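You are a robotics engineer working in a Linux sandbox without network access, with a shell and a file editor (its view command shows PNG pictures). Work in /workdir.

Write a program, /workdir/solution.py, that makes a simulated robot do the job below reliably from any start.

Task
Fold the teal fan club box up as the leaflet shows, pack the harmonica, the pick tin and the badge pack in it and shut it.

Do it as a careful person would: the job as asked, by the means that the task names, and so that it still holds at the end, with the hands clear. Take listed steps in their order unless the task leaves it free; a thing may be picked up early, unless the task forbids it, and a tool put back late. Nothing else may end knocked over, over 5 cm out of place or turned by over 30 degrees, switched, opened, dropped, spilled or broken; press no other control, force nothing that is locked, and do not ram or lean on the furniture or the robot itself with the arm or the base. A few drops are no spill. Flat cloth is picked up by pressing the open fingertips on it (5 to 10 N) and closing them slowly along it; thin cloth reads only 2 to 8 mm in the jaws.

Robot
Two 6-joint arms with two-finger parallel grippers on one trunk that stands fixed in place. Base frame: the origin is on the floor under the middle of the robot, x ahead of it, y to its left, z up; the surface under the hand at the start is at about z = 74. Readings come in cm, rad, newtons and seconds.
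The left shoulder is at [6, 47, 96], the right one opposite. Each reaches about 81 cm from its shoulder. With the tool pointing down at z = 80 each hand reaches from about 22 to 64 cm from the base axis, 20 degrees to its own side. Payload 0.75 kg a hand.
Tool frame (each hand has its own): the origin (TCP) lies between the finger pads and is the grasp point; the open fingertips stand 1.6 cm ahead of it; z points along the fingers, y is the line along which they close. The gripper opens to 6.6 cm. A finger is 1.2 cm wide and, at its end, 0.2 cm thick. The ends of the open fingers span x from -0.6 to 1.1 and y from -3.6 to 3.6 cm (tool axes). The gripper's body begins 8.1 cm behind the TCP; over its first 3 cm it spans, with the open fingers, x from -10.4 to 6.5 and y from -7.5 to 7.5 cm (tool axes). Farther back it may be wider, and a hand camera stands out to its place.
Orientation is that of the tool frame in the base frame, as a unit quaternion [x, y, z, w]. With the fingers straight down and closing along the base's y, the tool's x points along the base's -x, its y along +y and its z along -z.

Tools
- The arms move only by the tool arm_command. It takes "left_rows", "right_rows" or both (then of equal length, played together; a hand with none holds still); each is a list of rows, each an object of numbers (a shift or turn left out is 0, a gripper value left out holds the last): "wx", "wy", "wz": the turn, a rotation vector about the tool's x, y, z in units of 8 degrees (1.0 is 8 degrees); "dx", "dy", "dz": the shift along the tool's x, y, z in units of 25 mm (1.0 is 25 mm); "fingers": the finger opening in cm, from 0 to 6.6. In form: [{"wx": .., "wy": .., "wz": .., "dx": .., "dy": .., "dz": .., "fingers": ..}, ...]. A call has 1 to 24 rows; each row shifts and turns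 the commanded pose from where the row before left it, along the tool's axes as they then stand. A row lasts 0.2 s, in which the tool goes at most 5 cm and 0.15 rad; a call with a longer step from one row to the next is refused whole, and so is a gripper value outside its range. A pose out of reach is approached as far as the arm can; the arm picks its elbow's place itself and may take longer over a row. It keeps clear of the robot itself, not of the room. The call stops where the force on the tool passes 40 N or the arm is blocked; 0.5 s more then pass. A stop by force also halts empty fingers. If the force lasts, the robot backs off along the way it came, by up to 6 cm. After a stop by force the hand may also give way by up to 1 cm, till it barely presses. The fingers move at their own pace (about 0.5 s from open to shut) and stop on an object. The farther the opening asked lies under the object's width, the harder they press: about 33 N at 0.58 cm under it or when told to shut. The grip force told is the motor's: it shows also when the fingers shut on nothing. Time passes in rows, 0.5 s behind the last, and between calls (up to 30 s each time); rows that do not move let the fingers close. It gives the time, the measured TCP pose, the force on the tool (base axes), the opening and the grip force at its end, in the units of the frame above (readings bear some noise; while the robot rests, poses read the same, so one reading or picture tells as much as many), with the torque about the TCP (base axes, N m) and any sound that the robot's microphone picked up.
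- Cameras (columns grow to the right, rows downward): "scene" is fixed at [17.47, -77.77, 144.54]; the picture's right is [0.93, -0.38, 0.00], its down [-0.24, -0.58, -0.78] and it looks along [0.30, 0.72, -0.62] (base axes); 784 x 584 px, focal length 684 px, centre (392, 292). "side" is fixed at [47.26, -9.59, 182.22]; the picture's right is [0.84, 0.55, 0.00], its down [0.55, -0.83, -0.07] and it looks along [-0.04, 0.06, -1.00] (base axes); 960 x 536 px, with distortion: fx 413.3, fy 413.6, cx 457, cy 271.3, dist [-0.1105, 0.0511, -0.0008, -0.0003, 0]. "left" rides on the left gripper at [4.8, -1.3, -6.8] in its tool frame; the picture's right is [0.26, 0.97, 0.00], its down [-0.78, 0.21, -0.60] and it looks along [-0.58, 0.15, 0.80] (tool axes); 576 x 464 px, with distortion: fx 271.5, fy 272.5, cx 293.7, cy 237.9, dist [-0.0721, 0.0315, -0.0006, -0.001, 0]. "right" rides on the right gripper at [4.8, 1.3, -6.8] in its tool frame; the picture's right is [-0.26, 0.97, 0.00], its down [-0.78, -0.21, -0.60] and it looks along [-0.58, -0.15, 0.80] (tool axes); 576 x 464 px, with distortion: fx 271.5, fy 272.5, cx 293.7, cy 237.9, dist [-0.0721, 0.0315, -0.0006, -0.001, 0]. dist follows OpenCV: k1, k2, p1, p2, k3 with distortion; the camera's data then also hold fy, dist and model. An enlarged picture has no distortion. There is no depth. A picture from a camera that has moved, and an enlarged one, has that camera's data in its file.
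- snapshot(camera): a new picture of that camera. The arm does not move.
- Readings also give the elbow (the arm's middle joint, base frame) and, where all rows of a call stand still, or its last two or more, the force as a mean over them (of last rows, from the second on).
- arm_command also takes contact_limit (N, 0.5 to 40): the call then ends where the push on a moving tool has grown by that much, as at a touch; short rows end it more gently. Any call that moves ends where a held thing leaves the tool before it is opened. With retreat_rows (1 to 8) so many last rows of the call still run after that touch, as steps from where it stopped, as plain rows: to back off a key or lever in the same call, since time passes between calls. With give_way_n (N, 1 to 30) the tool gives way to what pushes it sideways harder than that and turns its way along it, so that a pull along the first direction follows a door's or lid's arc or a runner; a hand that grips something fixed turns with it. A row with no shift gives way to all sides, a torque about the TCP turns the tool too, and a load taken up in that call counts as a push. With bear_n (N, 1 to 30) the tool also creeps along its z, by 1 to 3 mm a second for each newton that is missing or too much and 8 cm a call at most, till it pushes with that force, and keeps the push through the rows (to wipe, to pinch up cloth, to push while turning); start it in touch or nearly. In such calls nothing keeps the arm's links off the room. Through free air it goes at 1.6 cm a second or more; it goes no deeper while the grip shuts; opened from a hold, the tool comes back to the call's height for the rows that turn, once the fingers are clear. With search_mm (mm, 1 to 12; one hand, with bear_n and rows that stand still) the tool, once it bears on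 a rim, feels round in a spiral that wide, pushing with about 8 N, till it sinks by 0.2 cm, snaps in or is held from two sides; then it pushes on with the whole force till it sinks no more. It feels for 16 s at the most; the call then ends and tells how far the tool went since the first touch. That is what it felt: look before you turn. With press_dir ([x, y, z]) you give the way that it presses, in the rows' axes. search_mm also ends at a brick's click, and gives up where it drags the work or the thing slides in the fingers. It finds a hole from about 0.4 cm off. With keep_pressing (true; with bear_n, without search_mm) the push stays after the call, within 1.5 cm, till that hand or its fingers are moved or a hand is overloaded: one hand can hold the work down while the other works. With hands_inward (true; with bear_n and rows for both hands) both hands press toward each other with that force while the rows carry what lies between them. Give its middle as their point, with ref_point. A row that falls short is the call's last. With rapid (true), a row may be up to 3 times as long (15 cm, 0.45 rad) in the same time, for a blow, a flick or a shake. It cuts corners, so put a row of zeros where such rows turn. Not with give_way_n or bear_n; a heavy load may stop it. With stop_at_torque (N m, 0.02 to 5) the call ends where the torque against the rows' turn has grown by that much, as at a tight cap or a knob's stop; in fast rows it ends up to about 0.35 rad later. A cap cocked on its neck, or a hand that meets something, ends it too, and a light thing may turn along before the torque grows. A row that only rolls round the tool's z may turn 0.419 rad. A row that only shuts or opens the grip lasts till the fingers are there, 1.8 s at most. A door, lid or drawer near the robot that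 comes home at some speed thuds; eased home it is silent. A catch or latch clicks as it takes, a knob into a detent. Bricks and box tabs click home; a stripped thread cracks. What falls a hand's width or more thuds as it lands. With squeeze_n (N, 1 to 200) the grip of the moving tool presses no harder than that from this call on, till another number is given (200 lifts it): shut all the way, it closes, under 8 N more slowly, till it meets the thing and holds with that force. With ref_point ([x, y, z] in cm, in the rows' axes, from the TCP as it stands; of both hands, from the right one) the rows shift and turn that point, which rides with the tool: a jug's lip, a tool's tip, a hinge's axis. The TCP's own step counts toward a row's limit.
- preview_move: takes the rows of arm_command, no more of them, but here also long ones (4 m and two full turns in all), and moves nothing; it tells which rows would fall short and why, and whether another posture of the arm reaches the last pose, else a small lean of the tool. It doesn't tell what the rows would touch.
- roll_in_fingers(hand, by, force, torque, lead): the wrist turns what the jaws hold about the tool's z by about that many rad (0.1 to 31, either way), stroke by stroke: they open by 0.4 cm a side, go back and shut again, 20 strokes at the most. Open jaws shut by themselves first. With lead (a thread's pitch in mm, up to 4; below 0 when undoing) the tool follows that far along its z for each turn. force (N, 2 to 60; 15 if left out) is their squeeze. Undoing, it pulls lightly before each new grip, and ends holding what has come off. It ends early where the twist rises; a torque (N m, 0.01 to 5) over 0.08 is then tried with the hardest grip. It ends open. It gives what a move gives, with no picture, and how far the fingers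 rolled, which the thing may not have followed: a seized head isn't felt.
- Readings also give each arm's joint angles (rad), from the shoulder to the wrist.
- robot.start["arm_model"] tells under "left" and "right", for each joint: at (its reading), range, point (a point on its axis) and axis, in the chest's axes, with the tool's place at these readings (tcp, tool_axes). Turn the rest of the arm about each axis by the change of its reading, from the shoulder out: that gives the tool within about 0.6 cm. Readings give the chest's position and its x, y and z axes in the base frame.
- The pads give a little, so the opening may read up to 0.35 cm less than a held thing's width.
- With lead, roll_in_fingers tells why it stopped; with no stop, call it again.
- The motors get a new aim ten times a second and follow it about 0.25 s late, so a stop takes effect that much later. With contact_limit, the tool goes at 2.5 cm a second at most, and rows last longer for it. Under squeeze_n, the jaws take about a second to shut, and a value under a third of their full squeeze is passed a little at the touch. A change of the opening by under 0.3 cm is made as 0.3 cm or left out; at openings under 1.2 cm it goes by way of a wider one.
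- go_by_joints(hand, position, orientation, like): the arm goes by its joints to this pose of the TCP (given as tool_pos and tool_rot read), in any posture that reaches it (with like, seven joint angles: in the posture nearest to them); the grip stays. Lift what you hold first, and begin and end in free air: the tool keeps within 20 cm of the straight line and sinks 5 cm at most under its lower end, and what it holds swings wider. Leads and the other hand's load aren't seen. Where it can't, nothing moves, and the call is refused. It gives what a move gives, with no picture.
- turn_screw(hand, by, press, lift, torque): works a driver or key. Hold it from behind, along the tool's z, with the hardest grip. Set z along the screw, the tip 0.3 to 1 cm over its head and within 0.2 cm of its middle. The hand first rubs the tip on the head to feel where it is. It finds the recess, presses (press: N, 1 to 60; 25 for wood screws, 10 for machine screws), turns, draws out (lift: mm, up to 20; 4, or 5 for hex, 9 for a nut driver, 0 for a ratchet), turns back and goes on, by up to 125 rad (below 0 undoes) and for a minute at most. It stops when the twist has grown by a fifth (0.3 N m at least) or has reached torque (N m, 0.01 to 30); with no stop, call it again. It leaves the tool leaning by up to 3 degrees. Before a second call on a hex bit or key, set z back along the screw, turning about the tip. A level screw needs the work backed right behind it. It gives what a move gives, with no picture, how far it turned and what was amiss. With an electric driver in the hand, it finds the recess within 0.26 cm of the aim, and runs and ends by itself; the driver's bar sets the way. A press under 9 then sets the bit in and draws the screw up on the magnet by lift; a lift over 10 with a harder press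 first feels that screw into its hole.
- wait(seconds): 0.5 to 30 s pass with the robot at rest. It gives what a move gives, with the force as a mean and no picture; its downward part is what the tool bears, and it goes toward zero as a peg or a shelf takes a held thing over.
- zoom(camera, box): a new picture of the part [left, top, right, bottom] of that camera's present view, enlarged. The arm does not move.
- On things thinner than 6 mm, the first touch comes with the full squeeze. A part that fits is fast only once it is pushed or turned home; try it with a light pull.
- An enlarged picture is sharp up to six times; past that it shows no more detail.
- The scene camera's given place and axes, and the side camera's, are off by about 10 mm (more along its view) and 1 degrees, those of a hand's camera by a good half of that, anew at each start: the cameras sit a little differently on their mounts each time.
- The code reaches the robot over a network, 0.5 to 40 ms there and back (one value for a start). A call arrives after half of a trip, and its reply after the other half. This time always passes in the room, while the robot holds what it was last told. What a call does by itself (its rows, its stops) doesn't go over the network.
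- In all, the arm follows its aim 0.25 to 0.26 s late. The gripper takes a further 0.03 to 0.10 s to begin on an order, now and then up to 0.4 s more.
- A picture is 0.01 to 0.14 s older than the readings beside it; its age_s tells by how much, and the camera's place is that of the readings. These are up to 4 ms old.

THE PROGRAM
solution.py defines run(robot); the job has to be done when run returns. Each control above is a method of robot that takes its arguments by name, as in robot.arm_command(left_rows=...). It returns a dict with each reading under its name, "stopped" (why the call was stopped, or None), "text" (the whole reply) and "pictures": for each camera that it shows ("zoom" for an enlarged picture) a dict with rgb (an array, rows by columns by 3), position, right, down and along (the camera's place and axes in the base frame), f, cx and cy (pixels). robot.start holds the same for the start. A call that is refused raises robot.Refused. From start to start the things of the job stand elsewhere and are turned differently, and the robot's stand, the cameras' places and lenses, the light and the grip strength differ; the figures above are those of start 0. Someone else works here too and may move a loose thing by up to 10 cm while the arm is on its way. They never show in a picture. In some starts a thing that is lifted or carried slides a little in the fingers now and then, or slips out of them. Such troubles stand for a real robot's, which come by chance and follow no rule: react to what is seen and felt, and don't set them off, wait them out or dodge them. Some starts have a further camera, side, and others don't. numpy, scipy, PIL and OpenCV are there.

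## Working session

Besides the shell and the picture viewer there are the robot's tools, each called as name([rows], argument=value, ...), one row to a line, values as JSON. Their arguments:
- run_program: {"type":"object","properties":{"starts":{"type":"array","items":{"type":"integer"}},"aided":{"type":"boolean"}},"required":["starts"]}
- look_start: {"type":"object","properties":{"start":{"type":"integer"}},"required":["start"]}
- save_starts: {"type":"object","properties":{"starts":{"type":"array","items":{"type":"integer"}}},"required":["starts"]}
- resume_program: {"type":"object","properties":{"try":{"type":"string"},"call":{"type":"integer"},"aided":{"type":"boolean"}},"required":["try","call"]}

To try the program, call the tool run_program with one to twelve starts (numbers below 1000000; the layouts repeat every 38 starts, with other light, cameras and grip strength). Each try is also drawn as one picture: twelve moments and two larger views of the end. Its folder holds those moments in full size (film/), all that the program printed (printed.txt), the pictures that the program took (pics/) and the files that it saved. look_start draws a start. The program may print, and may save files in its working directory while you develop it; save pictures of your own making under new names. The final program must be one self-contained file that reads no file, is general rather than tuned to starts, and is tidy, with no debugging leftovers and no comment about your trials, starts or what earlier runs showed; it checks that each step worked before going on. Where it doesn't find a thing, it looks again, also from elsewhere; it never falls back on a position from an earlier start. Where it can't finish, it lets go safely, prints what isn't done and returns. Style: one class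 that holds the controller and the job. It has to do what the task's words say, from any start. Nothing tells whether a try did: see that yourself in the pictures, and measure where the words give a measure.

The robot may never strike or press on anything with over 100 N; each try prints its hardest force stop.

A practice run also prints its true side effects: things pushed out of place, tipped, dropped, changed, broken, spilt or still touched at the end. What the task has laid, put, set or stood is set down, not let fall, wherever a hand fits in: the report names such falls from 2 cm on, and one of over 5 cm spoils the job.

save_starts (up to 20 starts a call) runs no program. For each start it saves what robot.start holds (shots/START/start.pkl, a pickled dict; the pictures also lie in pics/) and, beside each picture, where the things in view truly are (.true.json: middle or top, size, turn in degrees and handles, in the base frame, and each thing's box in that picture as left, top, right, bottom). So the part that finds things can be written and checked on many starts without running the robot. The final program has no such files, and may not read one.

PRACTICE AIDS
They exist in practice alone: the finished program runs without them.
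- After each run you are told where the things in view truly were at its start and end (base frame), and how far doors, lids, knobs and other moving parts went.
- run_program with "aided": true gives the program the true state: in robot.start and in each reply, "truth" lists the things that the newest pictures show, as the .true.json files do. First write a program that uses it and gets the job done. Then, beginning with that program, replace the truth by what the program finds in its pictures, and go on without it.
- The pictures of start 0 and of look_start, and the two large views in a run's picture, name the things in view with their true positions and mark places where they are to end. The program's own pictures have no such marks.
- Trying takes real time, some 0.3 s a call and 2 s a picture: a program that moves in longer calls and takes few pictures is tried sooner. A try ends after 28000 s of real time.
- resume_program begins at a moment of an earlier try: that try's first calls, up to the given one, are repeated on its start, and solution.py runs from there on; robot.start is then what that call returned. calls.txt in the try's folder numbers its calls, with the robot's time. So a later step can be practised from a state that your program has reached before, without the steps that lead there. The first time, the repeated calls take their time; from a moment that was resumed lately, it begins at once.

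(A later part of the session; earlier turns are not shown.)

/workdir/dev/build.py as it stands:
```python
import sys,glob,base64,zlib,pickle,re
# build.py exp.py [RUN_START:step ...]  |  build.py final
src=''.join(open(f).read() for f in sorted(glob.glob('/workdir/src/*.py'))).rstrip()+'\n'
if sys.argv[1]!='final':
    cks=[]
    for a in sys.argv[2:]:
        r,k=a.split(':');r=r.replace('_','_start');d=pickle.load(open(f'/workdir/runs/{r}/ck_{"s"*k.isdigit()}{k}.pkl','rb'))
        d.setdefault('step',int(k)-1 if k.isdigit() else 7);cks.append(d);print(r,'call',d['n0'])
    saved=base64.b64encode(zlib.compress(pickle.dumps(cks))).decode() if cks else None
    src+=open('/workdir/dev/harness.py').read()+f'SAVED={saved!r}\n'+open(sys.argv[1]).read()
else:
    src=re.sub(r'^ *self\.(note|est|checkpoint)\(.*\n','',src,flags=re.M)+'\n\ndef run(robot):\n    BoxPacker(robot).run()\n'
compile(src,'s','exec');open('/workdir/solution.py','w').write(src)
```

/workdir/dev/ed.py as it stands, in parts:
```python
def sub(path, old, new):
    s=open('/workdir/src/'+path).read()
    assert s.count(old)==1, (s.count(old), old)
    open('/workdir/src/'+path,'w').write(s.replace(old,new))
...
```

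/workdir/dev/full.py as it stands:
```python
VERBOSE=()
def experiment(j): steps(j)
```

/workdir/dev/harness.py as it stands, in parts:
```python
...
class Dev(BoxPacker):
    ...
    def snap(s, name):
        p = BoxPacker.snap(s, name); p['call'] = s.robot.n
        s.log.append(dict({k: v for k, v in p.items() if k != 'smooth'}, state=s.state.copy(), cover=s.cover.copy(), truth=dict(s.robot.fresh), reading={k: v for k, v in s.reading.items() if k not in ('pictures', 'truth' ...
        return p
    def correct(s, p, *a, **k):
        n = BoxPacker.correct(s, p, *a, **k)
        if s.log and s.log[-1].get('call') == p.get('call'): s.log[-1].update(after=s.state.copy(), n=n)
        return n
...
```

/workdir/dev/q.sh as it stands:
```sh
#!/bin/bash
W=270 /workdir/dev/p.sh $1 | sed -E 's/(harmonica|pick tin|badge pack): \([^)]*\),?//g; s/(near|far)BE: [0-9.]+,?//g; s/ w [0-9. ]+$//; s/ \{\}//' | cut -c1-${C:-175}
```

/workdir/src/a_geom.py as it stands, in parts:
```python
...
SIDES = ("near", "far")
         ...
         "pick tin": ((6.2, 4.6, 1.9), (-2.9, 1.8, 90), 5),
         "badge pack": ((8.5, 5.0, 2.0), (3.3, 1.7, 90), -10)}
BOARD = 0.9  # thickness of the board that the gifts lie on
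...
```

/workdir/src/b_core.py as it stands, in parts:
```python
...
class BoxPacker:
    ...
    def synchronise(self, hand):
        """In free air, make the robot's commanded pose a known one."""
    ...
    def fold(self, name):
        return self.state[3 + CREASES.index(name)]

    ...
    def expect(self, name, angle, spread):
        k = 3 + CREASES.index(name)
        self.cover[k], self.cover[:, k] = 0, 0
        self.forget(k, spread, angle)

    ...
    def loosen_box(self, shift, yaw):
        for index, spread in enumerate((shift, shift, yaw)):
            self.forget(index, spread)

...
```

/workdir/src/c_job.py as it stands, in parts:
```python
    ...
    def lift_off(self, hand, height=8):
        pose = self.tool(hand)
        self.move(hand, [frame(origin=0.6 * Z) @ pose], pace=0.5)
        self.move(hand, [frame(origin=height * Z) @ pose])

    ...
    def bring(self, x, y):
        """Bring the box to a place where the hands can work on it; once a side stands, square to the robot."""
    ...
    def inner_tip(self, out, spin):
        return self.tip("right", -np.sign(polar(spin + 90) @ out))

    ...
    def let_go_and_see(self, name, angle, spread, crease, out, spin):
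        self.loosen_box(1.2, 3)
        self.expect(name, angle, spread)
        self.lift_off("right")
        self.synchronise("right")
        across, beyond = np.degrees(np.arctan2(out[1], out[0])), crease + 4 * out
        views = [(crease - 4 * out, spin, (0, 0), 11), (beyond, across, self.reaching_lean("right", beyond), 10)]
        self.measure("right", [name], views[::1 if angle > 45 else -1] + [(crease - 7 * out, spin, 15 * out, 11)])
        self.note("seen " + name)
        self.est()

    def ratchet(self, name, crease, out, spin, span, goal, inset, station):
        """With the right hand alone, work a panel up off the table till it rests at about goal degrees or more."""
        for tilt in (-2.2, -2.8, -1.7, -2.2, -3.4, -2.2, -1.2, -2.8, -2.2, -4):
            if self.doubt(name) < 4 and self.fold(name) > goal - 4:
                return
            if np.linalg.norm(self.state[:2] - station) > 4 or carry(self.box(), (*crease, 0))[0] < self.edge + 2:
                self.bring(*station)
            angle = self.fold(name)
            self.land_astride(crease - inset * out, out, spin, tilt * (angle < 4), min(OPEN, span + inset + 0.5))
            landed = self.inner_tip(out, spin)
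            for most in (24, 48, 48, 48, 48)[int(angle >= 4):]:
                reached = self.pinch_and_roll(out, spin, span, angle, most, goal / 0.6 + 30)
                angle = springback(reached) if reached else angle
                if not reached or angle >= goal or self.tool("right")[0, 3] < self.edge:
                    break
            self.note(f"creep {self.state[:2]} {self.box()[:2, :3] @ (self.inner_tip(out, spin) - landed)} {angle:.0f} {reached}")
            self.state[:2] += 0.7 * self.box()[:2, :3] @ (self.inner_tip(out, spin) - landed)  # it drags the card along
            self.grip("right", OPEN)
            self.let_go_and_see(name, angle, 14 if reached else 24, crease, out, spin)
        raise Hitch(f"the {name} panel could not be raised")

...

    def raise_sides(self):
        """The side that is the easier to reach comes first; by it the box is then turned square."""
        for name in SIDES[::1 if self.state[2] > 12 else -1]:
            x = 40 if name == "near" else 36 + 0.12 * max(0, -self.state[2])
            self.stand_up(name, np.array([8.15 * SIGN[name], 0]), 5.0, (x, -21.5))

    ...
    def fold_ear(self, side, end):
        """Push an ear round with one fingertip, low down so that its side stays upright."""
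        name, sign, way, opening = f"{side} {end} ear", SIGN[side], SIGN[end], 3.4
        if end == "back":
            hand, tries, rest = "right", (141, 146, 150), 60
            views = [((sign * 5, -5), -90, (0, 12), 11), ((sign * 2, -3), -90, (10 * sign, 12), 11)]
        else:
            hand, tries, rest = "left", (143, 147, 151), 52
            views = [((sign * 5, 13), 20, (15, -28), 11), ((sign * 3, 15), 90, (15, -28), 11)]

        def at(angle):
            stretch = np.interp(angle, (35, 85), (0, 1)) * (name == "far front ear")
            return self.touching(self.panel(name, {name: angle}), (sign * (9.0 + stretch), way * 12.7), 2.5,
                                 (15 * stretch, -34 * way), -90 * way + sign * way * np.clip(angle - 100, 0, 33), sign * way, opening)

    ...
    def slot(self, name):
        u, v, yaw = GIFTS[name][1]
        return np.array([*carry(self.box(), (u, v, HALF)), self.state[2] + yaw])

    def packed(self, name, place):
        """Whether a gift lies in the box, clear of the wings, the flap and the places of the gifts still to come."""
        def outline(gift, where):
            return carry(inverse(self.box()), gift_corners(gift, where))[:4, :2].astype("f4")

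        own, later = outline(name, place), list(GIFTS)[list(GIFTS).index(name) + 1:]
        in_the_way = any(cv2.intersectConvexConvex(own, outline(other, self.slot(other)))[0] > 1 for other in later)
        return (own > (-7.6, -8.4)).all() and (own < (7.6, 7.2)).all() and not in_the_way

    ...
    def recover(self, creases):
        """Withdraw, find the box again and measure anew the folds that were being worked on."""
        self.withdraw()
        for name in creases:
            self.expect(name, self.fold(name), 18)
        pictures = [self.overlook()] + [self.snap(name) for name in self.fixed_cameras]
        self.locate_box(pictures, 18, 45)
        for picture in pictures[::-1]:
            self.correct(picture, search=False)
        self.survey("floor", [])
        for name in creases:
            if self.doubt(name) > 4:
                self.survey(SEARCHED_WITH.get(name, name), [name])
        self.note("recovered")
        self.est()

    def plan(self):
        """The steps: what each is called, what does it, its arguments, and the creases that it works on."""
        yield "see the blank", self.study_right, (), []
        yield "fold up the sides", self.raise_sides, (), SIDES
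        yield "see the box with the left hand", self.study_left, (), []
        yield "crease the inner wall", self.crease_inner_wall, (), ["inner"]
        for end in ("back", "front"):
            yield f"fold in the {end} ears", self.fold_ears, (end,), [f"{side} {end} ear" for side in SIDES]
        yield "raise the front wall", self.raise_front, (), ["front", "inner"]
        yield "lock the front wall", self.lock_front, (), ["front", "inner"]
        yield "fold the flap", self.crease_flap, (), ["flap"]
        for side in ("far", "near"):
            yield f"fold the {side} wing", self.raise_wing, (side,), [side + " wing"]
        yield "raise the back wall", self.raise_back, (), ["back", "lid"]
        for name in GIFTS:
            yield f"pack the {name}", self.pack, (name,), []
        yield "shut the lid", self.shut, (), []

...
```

```bash
cd /workdir && cat > /tmp/e.py <<'E'
exec(open('/workdir/dev/ed.py').read())
sub(J,'''            landed = self.inner_tip(out, spin)
''','')
s=open('/workdir/src/c_job.py').read()
s=''.join(l for l in s.splitlines(True) if 'creep {' not in l and 'it drags the card along' not in l)
open('/workdir/src/c_job.py','w').write(s)
sub(J,'''        self.loosen_box(1.2, 3)
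        self.expect(name, angle, spread)
        self.lift_off("right")
        self.synchronise("right")
''','''        """Find the box, which the fingers drag along, by the scene camera; then measure the fold from near by."""
        self.loosen_box(1.2, 3)
        self.expect(name, angle, spread)
        self.lift_off("right")
        self.synchronise("right")
        self.correct(self.snap("scene"), search=False)
        self.loosen_box(0.7, 1.5)
''')
sub(J,'''    def raise_sides(self):
        """The side that is the easier to reach comes first; by it the box is then turned square."""
        for name in SIDES[::1 if self.state[2] > 12 else -1]:
''','''    def raise_sides(self, names=SIDES):
        """The side that is the easier to reach comes first; by it the box is then turned square."""
        for name in names[::1 if self.state[2] > 12 else -1]:
''')
sub(J,'''        if end == "back":
            self.bring(39, -20)
''','''        if end == "back":
            self.raise_sides([name for name in SIDES if self.fold(name) < 60])
            self.bring(39, -20)
''')
sub(J,'''(end,), [f"{side} {end} ear" for side in SIDES]''','''(end,), [*SIDES, *(f"{side} {end} ear" for side in SIDES)]''')
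sub(J,'''self.expect(name, self.fold(name), 18)''','''self.expect(name, self.fold(name), 26 if name in SIDES else 18)''')
sub(J,'''outline(other, self.slot(other)))[0] > 1 for''','''outline(other, self.slot(other)))[0] > 0 for''')
sub(G,'''(3.3, 1.7, 90)''','''(3.3, 2.1, 90)''')
E
python3 /tmp/e.py; dev/q.sh 077_164 | sed -n 1,24p;  dev/q.sh 077_60 | sed -n 1,3p; python3 dev/mv.py 077_start60 108 131 right
```

```text
/workdir/runs/077_start164
## 0 see the blank
 edge 25.0 18 (48.5,-21.3,-22,0) aim [-9.6 3.38 7.19] is [-9.56 3.37 7 ] F [-2 -4 3.]
== checkpoint s1 call 18 t 26.7
## 1 fold up the sides
 slide 20 (48.5,-21.3,-22,0) aim [-0 -4.01 6.99] is [-0.06 -4.22 6.75] F [-1 -1 2.]
 slide 29 (39.3,-21.4,-22,0) aim [-0.35 -4.18 7 ] is [-0.34 -3.99 7.38] F [-0 -0 -5.]
 creep [38.54 -21.11] [-1.14 4.01] 65 123.33333333333334 61 (36.6,-18.1,-20,0) {far: 66.0} aim [6.75 3.1 0.16] is [6.22 3.19 0.09] F [-6 -7 19.]
 seen far 67 (36.5,-18.1,-20,0) aim [6.19 0.14 11 ] is [6.17 0.44 10.76] F [4 6 -4.]
 est [35.7 -17.9 -19.8]
 seen far 91 (35.4,-17.8,-19,0) {far: 85.2,farFE: -7.7,farBE: -8.0} aim [5.27 -0.07 11 ] is [5.28 -0.1 10.87] F [5 7 -2.]
 est [34.7 -17.6 -18.4] {farFE: (0,1),farBE: (0,1)}
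 STOPPED call 115 stopped in row 2 (right hand): the force on the tool passed its limit at 40 N 
 creep [40 -21.36] [-2.8 0.13] 9 None 117 (41,-21.5,-1,0) {near: 11.7} aim [-10.21 -0.13 0.8 ] is [-10.08 -0.15 0.8 ] F [1 1 1.]
fold up the sides: the box is not as expected
 hitch 126 (41.1,-21.5,-1,0) aim [-9.02 0.19 11 ] is [-8.88 0.18 10.93] F [-4 -4 -1.]
 recovered 137 (41.1,-21.5,-1,0) aim [0.02 -2.01 11.59] is [0.13 -2.08 11.42] F [1 0 2.]
 est [40.3 -21.3 -0.8] {farFE: (-2,1),farBE: (-1,1)}
 creep [40.33 -21.32] [-2.37 0.51] 65 123.33333333333334 164 (39.4,-21.1,-1,0) {near: 64.2} aim [-11.92 -0 -0.18] is [-11.43 0.15 0.13] F [5 4 3.]
 seen near 170 (40,-21.2,-1,0) aim [-4.69 -0.02 11 ] is [-4.75 -0.08 11.11] F [-4 -3 0.]
 est [39.2 -20.9 -0.8] {farFE: (-2,1),farBE: (-1,1)}
 seen near 195 (41.3,-21.1,-2,0) {near: 84.7,nearFE: -5.2,nearBE: -5.2} aim [-5.45 -0.25 11 ] is [-5.3 -0.35 10.73] F [-4 -4 -1.]
 est [40.5 -20.8 -1.5] {nearFE: (0,1),nearBE: (0,1),farFE: (-2,1),farBE: (-1,1)}
== checkpoint s2 call 195 t 315.3
/workdir/runs/077_start60
## 0 see the blank
 edge 21.5 18 (30.9,-23.3,2,0) aim [-0.59 6.93 7.3 ] is [-0.52 6.9 7.23] F [-2 -3 2.]
109 r aim [-10.35  -0.     4.02] is [-10.44   0.01   4.12] F [0. 1. 2.] dq [-0.1  0.3 -0.3 -0.2  0.2  0.1]
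111 r aim [-10.35  -0.     0.62] is [-10.48   0.     0.49] F [0. 1. 2.] dq [-0.  -0.1 -0.3 -0.4  0.5  0.4]
112 r aim [-10.35  -0.     0.02] is [-10.63  -0.28  -0.08] F [-2. -3. 21.] dq [-0.   0.  -0.4 -0.1 -0.2 -0.3]
113 r aim [-10.35  -0.     0.02] is [-10.23  -0.19  -0.05] F [ 0. -2. 18.] dq [ 0.3 -0.  -0.2  0.3  0.3 -0.1]
114 r aim [-10.21  -0.22   0.05] is [-10.25  -0.22   0.07] F [-8. -4. 18.] dq [ 0.1  0.1 -0.1 -0.3  0.1  0.2]
115 r aim [-10.21  -0.22   0.05] is [-10.21  -0.18   0.09] F [-9. -4. 18.] dq [ 0.1  0.   0.  -0.3 -0.1  0.2]
116 r aim [-9.95 -0.22  1.13] is [-9.83 -0.23  1.28] F [-7. -4. 18.] dq [ 0.1  0.1  0.3  0.1 -0.4 -0. ]
117 r aim [-10.26  -0.23   0.48] is [-9.92 -0.2   0.61] F [5. 3. 4.] dq [ 0.2  0.1  0.3  0.4  0.  -0.2]
118 r aim [-10.83  -0.23  -0.09] is [-10.44   0.01   0.1 ] F [6. 3. 6.] dq [ 0.1  0.1  0.5  0.3  0.1 -0.4]
119 r aim [-10.83  -0.23  -0.09] is [-10.45  -0.12   0.05] F [4. 3. 5.] dq [0.3 0.2 0.1 0.  0.5 0.3]
120 r aim [-10.43  -0.07  -0.09] is [-10.38  -0.1    0.09] F [-11.  -8.  24.] dq [ 0.1  0.1  0.4  0.  -0.9  0.1]
121 r aim [-10.43  -0.07  -0.09] is [-10.25   0.     0.05] F [-10.  -5.  22.] dq [ 0.1 -0.   0.5  0.2 -0.6 -0.1]
122 r aim [-9.52 -0.07  1.85] is [-9.46 -0.07  1.94] F [-7. -2. 15.] dq [ 0.   0.1  0.1  0.1 -0.2 -0.2]
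123 r aim [-10.22  -0.06   0.79] is [-10.17  -0.05   1.16] F [ 2. -0. 13.] dq [ 0.1  0.4  0.1 -0.  -0.7 -0.2]
124 r aim [-10.28   0.08   1.36] is [-10.28   0.08   1.36] F [-1. -0.  6.] dq [0. 0. 0. 0. 0. 0.]
125 r aim [-10.28   0.08   1.36] is [-10.37   0.11   1.45] F [0. 0. 9.] dq [-0.1  0.1  0.1  0.  -0.3  0.1]
126 r aim [-10.5    0.1   -0.16] is [-9.9   0.07  0.03] F [-2.  0. 28.] dq [ 0.7  0.1  0.5  0.2 -0.1  0.2]
127 r aim [-10.5    0.1   -0.16] is [-9.99  0.08  0.07] F [-4. -2. 29.] dq [ 0.6  0.2  0.4  0.2 -0.1  0.2]
128 r aim [-9.83  0.1   1.3 ] is [-9.5  -0.58  0.62] F [-6. -2.  5.] dq [ 0.9 -0.8  0.   0.6  0.5  0.4]
129 r aim [-9.78 -0.56 -0.16] is [-9.73 -0.51  0.09] F [ 2.  0. 12.] dq [ 0.2  0.1  0.3 -0.2 -0.7  0.1]
130 r aim [-12.91  -0.56  -0.16] is [-12.42  -0.22   0.12] F [7. 5. 5.] dq [ 0.5  0.2  0.6 -0.8 -0.1  1.2]
```

```bash
cd /workdir && python3 dev/build.py dev/full.py && timeout 900 python3 dev/mock.py 7 2>&1 | tail -3 | cut -c1-200
```

```text
FINAL {'front': 60, 'top': 60, 'inner': 60, 'back': 60, 'lid': 60, 'flap': 60, 'near': 60, 'near front ear': 60, 'near back ear': 60, 'near wing': 60, 'far': 60, 'far front ear': 60, 'far back ear': 6
ok 807 1019
hands/stand/table/card/items {4: [9.0, 4.8, 2.0, 0.1, 9.0], 5: [4.2, 1.3, 2.0, 0.1, 9.0], 7: [2.1, 1.3, 5.8, 0.1, 0.9], 15: [5.0, 9.0, 5.4, 0.0, 2.5]}
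```

run_program(starts=[98,152,153,154,155,157,158,159,160,162,163,167], aided=true)

```text
start 98: the program ran to its end; ended at 1443 s after 839 calls; force stops 1, the hardest at 40 N; side effects: none; picture: runs/078_start98/film.png
truly, at the start (base frame, cm): teal fan club box middle [30.9, -23.3, 74.2], turned -178.0 degrees; harmonica middle [31.0, 12.9, 75.8], turned -48.0 degrees; teal fan club box inside top [30.9, -23.4, 74.3], turned -178.0 degrees; pick tin middle [36.9, 18.3, 75.8], turned -48.0 degrees; badge pack middle [44.0, 24.6, 75.9], turned -48.0 degrees; picking board middle [38.0, 19.3, 74.4], turned -48.0 degrees; teal fan club box front wall middle [30.5, -12.1, 74.2], turned to -0.0 degrees (shut 90.0, open 0.0); teal fan club box wall top middle [30.4, -9.3, 74.2], turned to -0.0 degrees (shut 90.0, open 0.0); teal fan club box inner wall middle [30.3, -6.5, 74.2], turned to 0.0 degrees (shut 90.0, open 0.0); teal fan club box left front ear middle [41.1, -11.7, 74.2], turned to -0.0 degrees (shut 90.0, open 0.0); teal fan club box left side middle [41.5, -22.9, 74.2], turned to -0.0 degrees (shut 90.0, open 0.0); teal fan club box right front ear middle [19.9, -12.4, 74.2], turned to -0.0 degrees (shut 90.0, open 0.0); teal fan club box right side middle [20.2, -23.6, 74.2], turned to -0.0 degrees (shut 90.0, open 0.0); teal fan club box back wall middle [31.2, -34.4, 74.2], turned to -0.1 degrees (shut 90.0, open 0.0); teal fan club box left back ear middle [41.9, -34.0, 74.2], turned to -0.0 degrees (shut 90.0, open 0.0); teal fan club box right back ear middle [20.6, -34.7, 74.2], turned to -0.0 degrees (shut 90.0, open 0.0)
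truly, at the end (base frame, cm): teal fan club box middle [35.8, -9.8, 74.1], turned 178.0 degrees; harmonica middle [34.9, -14.8, 75.2], turned 178.0 degrees; teal fan club box inside top [35.8, -9.9, 74.3], turned 178.0 degrees; pick tin middle [32.7, -7.7, 75.2], turned 90.0 degrees; badge pack middle [39.1, -8.0, 75.3], turned -92.0 degrees; teal fan club box right back ear middle [30.1, -17.9, 76.7], turned to 89.4 degrees (shut 90.0, open 0.0); teal fan club box back wall middle [35.5, -18.5, 76.7], turned to 87.2 degrees (shut 90.0, open 0.0); teal fan club box left back ear middle [40.9, -18.3, 76.7], turned to 89.4 degrees (shut 90.0, open 0.0); picking board middle [38.0, 19.3, 74.4], turned -48.0 degrees; teal fan club box lid middle [35.7, -10.5, 79.7], turned to 89.1 degrees (shut 90.0, open 0.0); teal fan club box right lid wing middle [28.0, -9.8, 77.8], turned to 88.0 degrees (shut 90.0, open 0.0); teal fan club box right side middle [27.6, -9.5, 76.7], turned to 89.3 degrees (shut 90.0, open 0.0); teal fan club box left lid wing middle [43.5, -10.3, 77.8], turned to 88.1 degrees (shut 90.0, open 0.0); teal fan club box left side middle [43.9, -10.0, 76.7], turned to 89.3 degrees (shut 90.0, open 0.0); teal fan club box lid flap middle [36.0, -2.3, 78.1], turned to 89.6 degrees (shut 90.0, open 0.0); teal fan club box wall top middle [36.0, -1.4, 79.2], turned to 90.1 degrees (shut 90.0, open 0.0)
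truly, parts that move: teal fan club box front wall turns from 90 (shut) to 0 (open) degrees: -0 at the start, -0.6 to 94.6 on the way, 89.4 at the end; teal fan club box wall top turns from 90 (shut) to 0 (open) degrees: -0 at the start, -2.3 to 93.9 on the way, 90.1 at the end; teal fan club box inner wall turns from 90 (shut) to 0 (open) degrees: 0 at the start, 0 to 123.2 on the way, 89.1 at the end; teal fan club box left front ear turns from 90 (shut) to 0 (open) degrees: -0 at the start, -20.9 to 139.7 on the way, 89.6 at the end; teal fan club box left side turns from 90 (shut) to 0 (open) degrees: -0 at the start, -0 to 143.7 on the way, 89.3 at the end; teal fan club box right front ear turns from 90 (shut) to 0 (open) degrees: -0 at the start, -20.3 to 137.6 on the way, 89.6 at the end; teal fan club box right side turns from 90 (shut) to 0 (open) degrees: -0 at the start, -0 to 143.5 on the way, 89.3 at the end; teal fan club box back wall turns from 90 (shut) to 0 (open) degrees: -0.1 at the start, -1.2 to 90.5 on the way, 87.2 at the end

start 152: the program ran to its end; ended at 1485 s after 896 calls; force stops 2, the hardest at 40 N; side effects: none; picture: runs/078_start152/film.png
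truly, at the start (base frame, cm): teal fan club box middle [45.3, -9.6, 74.2], turned -168.0 degrees; harmonica middle [32.6, 18.8, 75.8], turned -66.0 degrees; teal fan club box inside top [45.4, -9.8, 74.3], turned -168.0 degrees; pick tin middle [39.9, 22.1, 75.8], turned -66.0 degrees; badge pack middle [48.6, 26.0, 75.9], turned -66.0 degrees; teal fan club box right side middle [34.9, -11.8, 74.2], turned to -0.0 degrees (shut 90.0, open 0.0); teal fan club box right front ear middle [32.6, -0.8, 74.2], turned to -0.0 degrees (shut 90.0, open 0.0); teal fan club box front wall middle [43.1, 1.3, 74.2], turned to -0.0 degrees (shut 90.0, open 0.0); teal fan club box wall top middle [42.5, 4.1, 74.2], turned to -0.0 degrees (shut 90.0, open 0.0); teal fan club box right back ear middle [37.2, -22.7, 74.2], turned to -0.0 degrees (shut 90.0, open 0.0); picking board middle [41.3, 22.7, 74.4], turned -66.0 degrees; teal fan club box inner wall middle [41.9, 6.8, 74.2], turned to 0.0 degrees (shut 90.0, open 0.0); teal fan club box back wall middle [47.6, -20.6, 74.2], turned to -0.1 degrees (shut 90.0, open 0.0); teal fan club box left side middle [55.8, -7.4, 74.2], turned to -0.0 degrees (shut 90.0, open 0.0); teal fan club box left front ear middle [53.5, 3.6, 74.2], turned to -0.0 degrees (shut 90.0, open 0.0); teal fan club box left back ear middle [58.0, -18.3, 74.2], turned to -0.0 degrees (shut 90.0, open 0.0)
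truly, at the end (base frame, cm): teal fan club box middle [35.2, -9.7, 74.1], turned 178.0 degrees; harmonica middle [34.2, -13.7, 75.2], turned 179.0 degrees; teal fan club box inside top [35.2, -9.9, 74.3], turned 178.0 degrees; pick tin middle [32.0, -8.0, 75.2], turned -91.0 degrees; badge pack middle [38.5, -7.7, 75.3], turned -92.0 degrees; teal fan club box right back ear middle [29.5, -17.9, 76.7], turned to 89.4 degrees (shut 90.0, open 0.0); teal fan club box back wall middle [34.8, -18.5, 76.7], turned to 87.3 degrees (shut 90.0, open 0.0); picking board middle [41.5, 22.6, 74.4], turned -66.0 degrees; teal fan club box left back ear middle [40.2, -18.3, 76.7], turned to 89.4 degrees (shut 90.0, open 0.0); teal fan club box lid middle [35.2, -10.5, 79.6], turned to 89.8 degrees (shut 90.0, open 0.0); teal fan club box right lid wing middle [27.5, -9.7, 77.6], turned to 91.2 degrees (shut 90.0, open 0.0); teal fan club box right side middle [27.0, -9.4, 76.7], turned to 89.2 degrees (shut 90.0, open 0.0); teal fan club box left lid wing middle [42.8, -10.3, 77.6], turned to 92.6 degrees (shut 90.0, open 0.0); teal fan club box left side middle [43.4, -10.0, 76.7], turned to 89.2 degrees (shut 90.0, open 0.0); teal fan club box wall top middle [35.5, -1.4, 79.2], turned to 87.4 degrees (shut 90.0, open 0.0); teal fan club box lid flap middle [35.5, -2.2, 77.9], turned to 89.3 degrees (shut 90.0, open 0.0)
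truly, parts that move: teal fan club box right side turns from 90 (shut) to 0 (open) degrees: -0 at the start, -0 to 141.8 on the way, 89.2 at the end; teal fan club box right front ear turns from 90 (shut) to 0 (open) degrees: -0 at the start, -15 to 137.1 on the way, 89.6 at the end; teal fan club box front wall turns from 90 (shut) to 0 (open) degrees: -0 at the start, -1.4 to 96.7 on the way, 89.4 at the end; teal fan club box wall top turns from 90 (shut) to 0 (open) degrees: -0 at the start, -3.4 to 94 on the way, 87.4 at the end; teal fan club box right back ear turns from 90 (shut) to 0 (open) degrees: -0 at the start, -15 to 141.9 on the way, 89.4 at the end; teal fan club box inner wall turns from 90 (shut) to 0 (open) degrees: 0 at the start, -0.1 to 125.3 on the way, 91.8 at the end; teal fan club box back wall turns from 90 (shut) to 0 (open) degrees: -0.1 at the start, -0.6 to 90.5 on the way, 87.3 at the end; teal fan club box left side turns from 90 (shut) to 0 (open) degrees: -0 at the start, -0 to 140.7 on the way, 89.2 at the end

start 153: the program ran to its end; ended at 1455 s after 866 calls; force stops 1, the hardest at 40 N; side effects: none; picture: runs/078_start153/film.png
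truly, at the start (base frame, cm): teal fan club box middle [48.3, -11.3, 74.1], turned -178.0 degrees; harmonica middle [40.1, 33.4, 75.8], turned -152.0 degrees; teal fan club box inside top [48.3, -11.5, 74.3], turned -178.0 degrees; pick tin middle [43.8, 26.3, 75.8], turned -152.0 degrees; badge pack middle [48.2, 17.9, 75.9], turned -152.0 degrees; picking board middle [44.5, 25.0, 74.4], turned -152.0 degrees; teal fan club box right side middle [37.6, -11.7, 74.1], turned to -0.0 degrees (shut 90.0, open 0.0); teal fan club box right front ear middle [37.2, -0.4, 74.1], turned to -0.0 degrees (shut 90.0, open 0.0); teal fan club box right back ear middle [38.0, -22.8, 74.1], turned to 0.0 degrees (shut 90.0, open 0.0); teal fan club box front wall middle [47.9, -0.1, 74.1], turned to -0.0 degrees (shut 90.0, open 0.0); teal fan club box wall top middle [47.8, 2.7, 74.1], turned to -0.0 degrees (shut 90.0, open 0.0); teal fan club box inner wall middle [47.7, 5.5, 74.1], turned to 0.0 degrees (shut 90.0, open 0.0); teal fan club box back wall middle [48.7, -22.5, 74.1], turned to -0.0 degrees (shut 90.0, open 0.0); teal fan club box left side middle [58.9, -10.9, 74.1], turned to -0.0 degrees (shut 90.0, open 0.0); teal fan club box right lid wing middle [39.4, -33.8, 74.1], turned to 0.0 degrees (shut 90.0, open 0.0); teal fan club box left front ear middle [58.5, 0.3, 74.1], turned to -0.0 degrees (shut 90.0, open 0.0)
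truly, at the end (base frame, cm): teal fan club box middle [35.4, -9.5, 74.1], turned 179.0 degrees; harmonica middle [34.7, -14.5, 75.2], turned 0.0 degrees; teal fan club box inside top [35.4, -9.7, 74.3], turned 179.0 degrees; pick tin middle [32.3, -8.1, 75.2], turned 92.0 degrees; badge pack middle [38.6, -8.1, 75.3], turned 89.0 degrees; teal fan club box right back ear middle [29.8, -17.7, 76.7], turned to 89.4 degrees (shut 90.0, open 0.0); teal fan club box back wall middle [35.1, -18.3, 76.7], turned to 87.4 degrees (shut 90.0, open 0.0); teal fan club box left back ear middle [40.5, -18.0, 76.7], turned to 89.4 degrees (shut 90.0, open 0.0); teal fan club box lid middle [35.4, -10.3, 79.3], turned to 91.2 degrees (shut 90.0, open 0.0); picking board middle [44.5, 25.0, 74.4], turned -152.0 degrees; teal fan club box right lid wing middle [27.6, -9.7, 77.4], turned to 89.1 degrees (shut 90.0, open 0.0); teal fan club box right side middle [27.2, -9.3, 76.7], turned to 89.3 degrees (shut 90.0, open 0.0); teal fan club box left lid wing middle [43.0, -10.1, 77.4], turned to 90.3 degrees (shut 90.0, open 0.0); teal fan club box left side middle [43.5, -9.7, 76.7], turned to 89.3 degrees (shut 90.0, open 0.0); teal fan club box wall top middle [35.6, -1.2, 79.2], turned to 89.3 degrees (shut 90.0, open 0.0); teal fan club box lid flap middle [35.6, -2.0, 77.5], turned to 88.2 degrees (shut 90.0, open 0.0)
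truly, parts that move: teal fan club box right side turns from 90 (shut) to 0 (open) degrees: -0 at the start, -0 to 144.4 on the way, 89.3 at the end; teal fan club box right front ear turns from 90 (shut) to 0 (open) degrees: -0 at the start, -23 to 140.6 on the way, 89.6 at the end; teal fan club box right back ear turns from 90 (shut) to 0 (open) degrees: 0 at the start, -22.9 to 131.2 on the way, 89.4 at the end; teal fan club box front wall turns from 90 (shut) to 0 (open) degrees: -0 at the start, -3.3 to 94.6 on the way, 89.4 at the end; teal fan club box wall top turns from 90 (shut) to 0 (open) degrees: -0 at the start, -3.4 to 94 on the way, 89.3 at the end; teal fan club box inner wall turns from 90 (shut) to 0 (open) degrees: 0 at the start, -0.1 to 123.2 on the way, 89.8 at the end; teal fan club box back wall turns from 90 (shut) to 0 (open) degrees: -0 at the start, -1.1 to 90.5 on the way, 87.4 at the end; teal fan club box left side turns from 90 (shut) to 0 (open) degrees: -0 at the start, -0 to 142.7 on the way, 89.3 at the end

start 154: the program ran to its end; ended at 1505 s after 881 calls; force stops 4, the hardest at 46 N; side effects: none; picture: runs/078_start154/film.png
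truly, at the start (base frame, cm): teal fan club box middle [39.8, -9.8, 74.1], turned 174.0 degrees; harmonica middle [49.1, 19.6, 75.8], turned 95.0 degrees; teal fan club box inside top [39.8, -9.9, 74.3], turned 174.0 degrees; pick tin middle [41.1, 18.8, 75.8], turned 95.0 degrees; badge pack middle [31.6, 18.0, 75.9], turned 95.0 degrees; teal fan club box right side middle [29.2, -8.7, 74.1], turned to -0.0 degrees (shut 90.0, open 0.0); teal fan club box right front ear middle [30.3, 2.5, 74.1], turned to -0.0 degrees (shut 90.0, open 0.0); teal fan club box right back ear middle [28.1, -19.8, 74.1], turned to 0.0 degrees (shut 90.0, open 0.0); teal fan club box front wall middle [40.9, 1.3, 74.1], turned to -0.0 degrees (shut 90.0, open 0.0); teal fan club box back wall middle [38.7, -20.9, 74.1], turned to -0.0 degrees (shut 90.0, open 0.0); teal fan club box wall top middle [41.2, 4.2, 74.1], turned to -0.0 degrees (shut 90.0, open 0.0); teal fan club box left side middle [50.4, -10.8, 74.1], turned to -0.0 degrees (shut 90.0, open 0.0); teal fan club box inner wall middle [41.5, 7.0, 74.1], turned to 0.0 degrees (shut 90.0, open 0.0); picking board middle [39.6, 18.7, 74.4], turned 95.0 degrees; teal fan club box left front ear middle [51.5, 0.4, 74.1], turned to -0.0 degrees (shut 90.0, open 0.0); teal fan club box left back ear middle [49.3, -21.9, 74.1], turned to 0.0 degrees (shut 90.0, open 0.0)
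truly, at the end (base frame, cm): teal fan club box middle [34.6, -9.8, 74.1], turned 179.0 degrees; harmonica middle [34.2, -14.7, 75.2], turned 179.0 degrees; teal fan club box inside top [34.6, -9.9, 74.3], turned 179.0 degrees; pick tin middle [31.6, -8.2, 75.2], turned 91.0 degrees; badge pack middle [37.9, -7.8, 75.3], turned -90.0 degrees; teal fan club box right back ear middle [29.2, -18.1, 76.7], turned to 89.4 degrees (shut 90.0, open 0.0); teal fan club box back wall middle [34.5, -18.6, 76.7], turned to 87.4 degrees (shut 90.0, open 0.0); teal fan club box left back ear middle [39.9, -18.2, 76.7], turned to 89.4 degrees (shut 90.0, open 0.0); teal fan club box lid middle [34.6, -10.5, 79.3], turned to 91.4 degrees (shut 90.0, open 0.0); picking board middle [39.6, 18.7, 74.4], turned 95.0 degrees; teal fan club box right lid wing middle [26.9, -10.1, 77.4], turned to 90.6 degrees (shut 90.0, open 0.0); teal fan club box right side middle [26.4, -9.7, 76.7], turned to 89.2 degrees (shut 90.0, open 0.0); teal fan club box left lid wing middle [42.3, -10.2, 77.4], turned to 92.0 degrees (shut 90.0, open 0.0); teal fan club box left side middle [42.8, -9.9, 76.7], turned to 89.2 degrees (shut 90.0, open 0.0); teal fan club box wall top middle [34.7, -1.4, 79.2], turned to 89.3 degrees (shut 90.0, open 0.0); teal fan club box lid flap middle [34.7, -2.3, 77.4], turned to 88.1 degrees (shut 90.0, open 0.0)
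truly, parts that move: teal fan club box right side turns from 90 (shut) to 0 (open) degrees: -0 at the start, -0 to 141.6 on the way, 89.2 at the end; teal fan club box right front ear turns from 90 (shut) to 0 (open) degrees: -0 at the start, -14.7 to 146.3 on the way, 89.6 at the end; teal fan club box right back ear turns from 90 (shut) to 0 (open) degrees: 0 at the start, -14.6 to 139.8 on the way, 89.4 at the end; teal fan club box front wall turns from 90 (shut) to 0 (open) degrees: -0 at the start, -2.2 to 93.5 on the way, 89.4 at the end; teal fan club box back wall turns from 90 (shut) to 0 (open) degrees: -0 at the start, -0.9 to 90.5 on the way, 87.4 at the end; teal fan club box wall top turns from 90 (shut) to 0 (open) degrees: -0 at the start, -4.4 to 94 on the way, 89.3 at the end; teal fan club box left side turns from 90 (shut) to 0 (open) degrees: -0 at the start, -0 to 141.1 on the way, 89.2 at the end; teal fan club box inner wall turns from 90 (shut) to 0 (open) degrees: 0 at the start, 0 to 130.7 on the way, 89.8 at the end

start 155: the program ran to its end; ended at 1454 s after 842 calls; force stops 3, the hardest at 40 N; side effects: none; picture: runs/078_start155/film.png
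truly, at the start (base frame, cm): teal fan club box middle [46.5, -24.8, 74.1], turned -156.0 degrees; harmonica middle [38.6, 9.6, 75.8], turned -75.0 degrees; teal fan club box inside top [46.5, -25.0, 74.3], turned -156.0 degrees; pick tin middle [46.3, 11.6, 75.8], turned -75.0 degrees; badge pack middle [55.5, 14.0, 75.9], turned -75.0 degrees; teal fan club box right front ear middle [32.2, -18.8, 74.1], turned to -0.0 degrees (shut 90.0, open 0.0); teal fan club box inner wall middle [39.6, -9.4, 74.1], turned to 0.0 degrees (shut 90.0, open 0.0); teal fan club box wall top middle [40.8, -12.0, 74.1], turned to -0.0 degrees (shut 90.0, open 0.0); teal fan club box front wall middle [41.9, -14.6, 74.1], turned to -0.0 degrees (shut 90.0, open 0.0); teal fan club box right side middle [36.7, -29.1, 74.1], turned to -0.0 degrees (shut 90.0, open 0.0); teal fan club box left front ear middle [51.6, -10.2, 74.1], turned to -0.0 degrees (shut 90.0, open 0.0); teal fan club box left side middle [56.2, -20.5, 74.1], turned to -0.0 degrees (shut 90.0, open 0.0); picking board middle [47.8, 12.0, 74.4], turned -75.0 degrees; teal fan club box right back ear middle [41.2, -39.3, 74.1], turned to 0.0 degrees (shut 90.0, open 0.0); teal fan club box back wall middle [51.0, -35.0, 74.1], turned to -0.0 degrees (shut 90.0, open 0.0); teal fan club box left back ear middle [60.7, -30.7, 74.1], turned to 0.0 degrees (shut 90.0, open 0.0)
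truly, at the end (base frame, cm): teal fan club box middle [34.7, -10.3, 74.1], turned 178.0 degrees; harmonica middle [33.8, -15.2, 75.2], turned -4.0 degrees; teal fan club box inside top [34.7, -10.5, 74.3], turned 178.0 degrees; pick tin middle [31.5, -8.6, 75.2], turned -89.0 degrees; badge pack middle [38.1, -7.9, 75.3], turned -92.0 degrees; teal fan club box right back ear middle [29.1, -18.5, 76.7], turned to 89.4 degrees (shut 90.0, open 0.0); teal fan club box back wall middle [34.4, -19.1, 76.7], turned to 87.2 degrees (shut 90.0, open 0.0); teal fan club box left back ear middle [39.8, -18.9, 76.7], turned to 89.4 degrees (shut 90.0, open 0.0); teal fan club box lid middle [34.7, -11.1, 79.7], turned to 88.8 degrees (shut 90.0, open 0.0); teal fan club box right lid wing middle [27.0, -10.4, 77.8], turned to 91.2 degrees (shut 90.0, open 0.0); teal fan club box right side middle [26.5, -10.1, 76.7], turned to 89.2 degrees (shut 90.0, open 0.0); teal fan club box left lid wing middle [42.3, -10.9, 77.8], turned to 93.3 degrees (shut 90.0, open 0.0); teal fan club box left side middle [42.9, -10.6, 76.7], turned to 89.2 degrees (shut 90.0, open 0.0); picking board middle [47.8, 12.0, 74.4], turned -75.0 degrees; teal fan club box lid flap middle [34.9, -2.8, 78.2], turned to 89.8 degrees (shut 90.0, open 0.0); teal fan club box wall top middle [35.0, -2.0, 79.2], turned to 89.1 degrees (shut 90.0, open 0.0)
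truly, parts that move: teal fan club box right front ear turns from 90 (shut) to 0 (open) degrees: -0 at the start, -17.9 to 143.3 on the way, 89.6 at the end; teal fan club box inner wall turns from 90 (shut) to 0 (open) degrees: 0 at the start, -0.1 to 125.8 on the way, 90.1 at the end; teal fan club box wall top turns from 90 (shut) to 0 (open) degrees: -0 at the start, -3.6 to 94 on the way, 89.1 at the end; teal fan club box front wall turns from 90 (shut) to 0 (open) degrees: -0 at the start, -1.6 to 95 on the way, 89.4 at the end; teal fan club box right side turns from 90 (shut) to 0 (open) degrees: -0 at the start, -0 to 142.6 on the way, 89.2 at the end; teal fan club box left front ear turns from 90 (shut) to 0 (open) degrees: -0 at the start, -25.6 to 137.9 on the way, 89.6 at the end; teal fan club box left side turns from 90 (shut) to 0 (open) degrees: -0 at the start, -0 to 145.5 on the way, 89.2 at the end; teal fan club box right back ear turns from 90 (shut) to 0 (open) degrees: 0 at the start, -17.9 to 140.9 on the way, 89.4 at the end

start 157: the program ran to its end; ended at 1453 s after 857 calls; force stops 2, the hardest at 40 N; side effects: none; picture: runs/078_start157/film.png
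truly, at the start (base frame, cm): teal fan club box middle [33.6, -16.9, 74.1], turned 161.0 degrees; harmonica middle [46.6, 25.9, 75.8], turned 132.0 degrees; teal fan club box inside top [33.5, -17.1, 74.3], turned 161.0 degrees; pick tin middle [40.7, 20.5, 75.8], turned 132.0 degrees; badge pack middle [33.6, 14.1, 75.9], turned 132.0 degrees; picking board middle [39.6, 19.5, 74.4], turned 132.0 degrees; teal fan club box right front ear middle [27.2, -2.8, 74.1], turned to -0.0 degrees (shut 90.0, open 0.0); teal fan club box right side middle [23.5, -13.4, 74.1], turned to -0.0 degrees (shut 90.0, open 0.0); teal fan club box front wall middle [37.2, -6.4, 74.1], turned to -0.0 degrees (shut 90.0, open 0.0); teal fan club box wall top middle [38.2, -3.7, 74.1], turned to -0.0 degrees (shut 90.0, open 0.0); teal fan club box inner wall middle [39.1, -1.1, 74.1], turned to 0.0 degrees (shut 90.0, open 0.0); teal fan club box right back ear middle [19.9, -24.0, 74.1], turned to 0.0 degrees (shut 90.0, open 0.0); teal fan club box back wall middle [29.9, -27.5, 74.1], turned to -0.0 degrees (shut 90.0, open 0.0); teal fan club box left front ear middle [47.3, -9.8, 74.1], turned to -0.0 degrees (shut 90.0, open 0.0); teal fan club box left side middle [43.6, -20.4, 74.1], turned to -0.0 degrees (shut 90.0, open 0.0); teal fan club box left back ear middle [40.0, -30.9, 74.1], turned to 0.0 degrees (shut 90.0, open 0.0)
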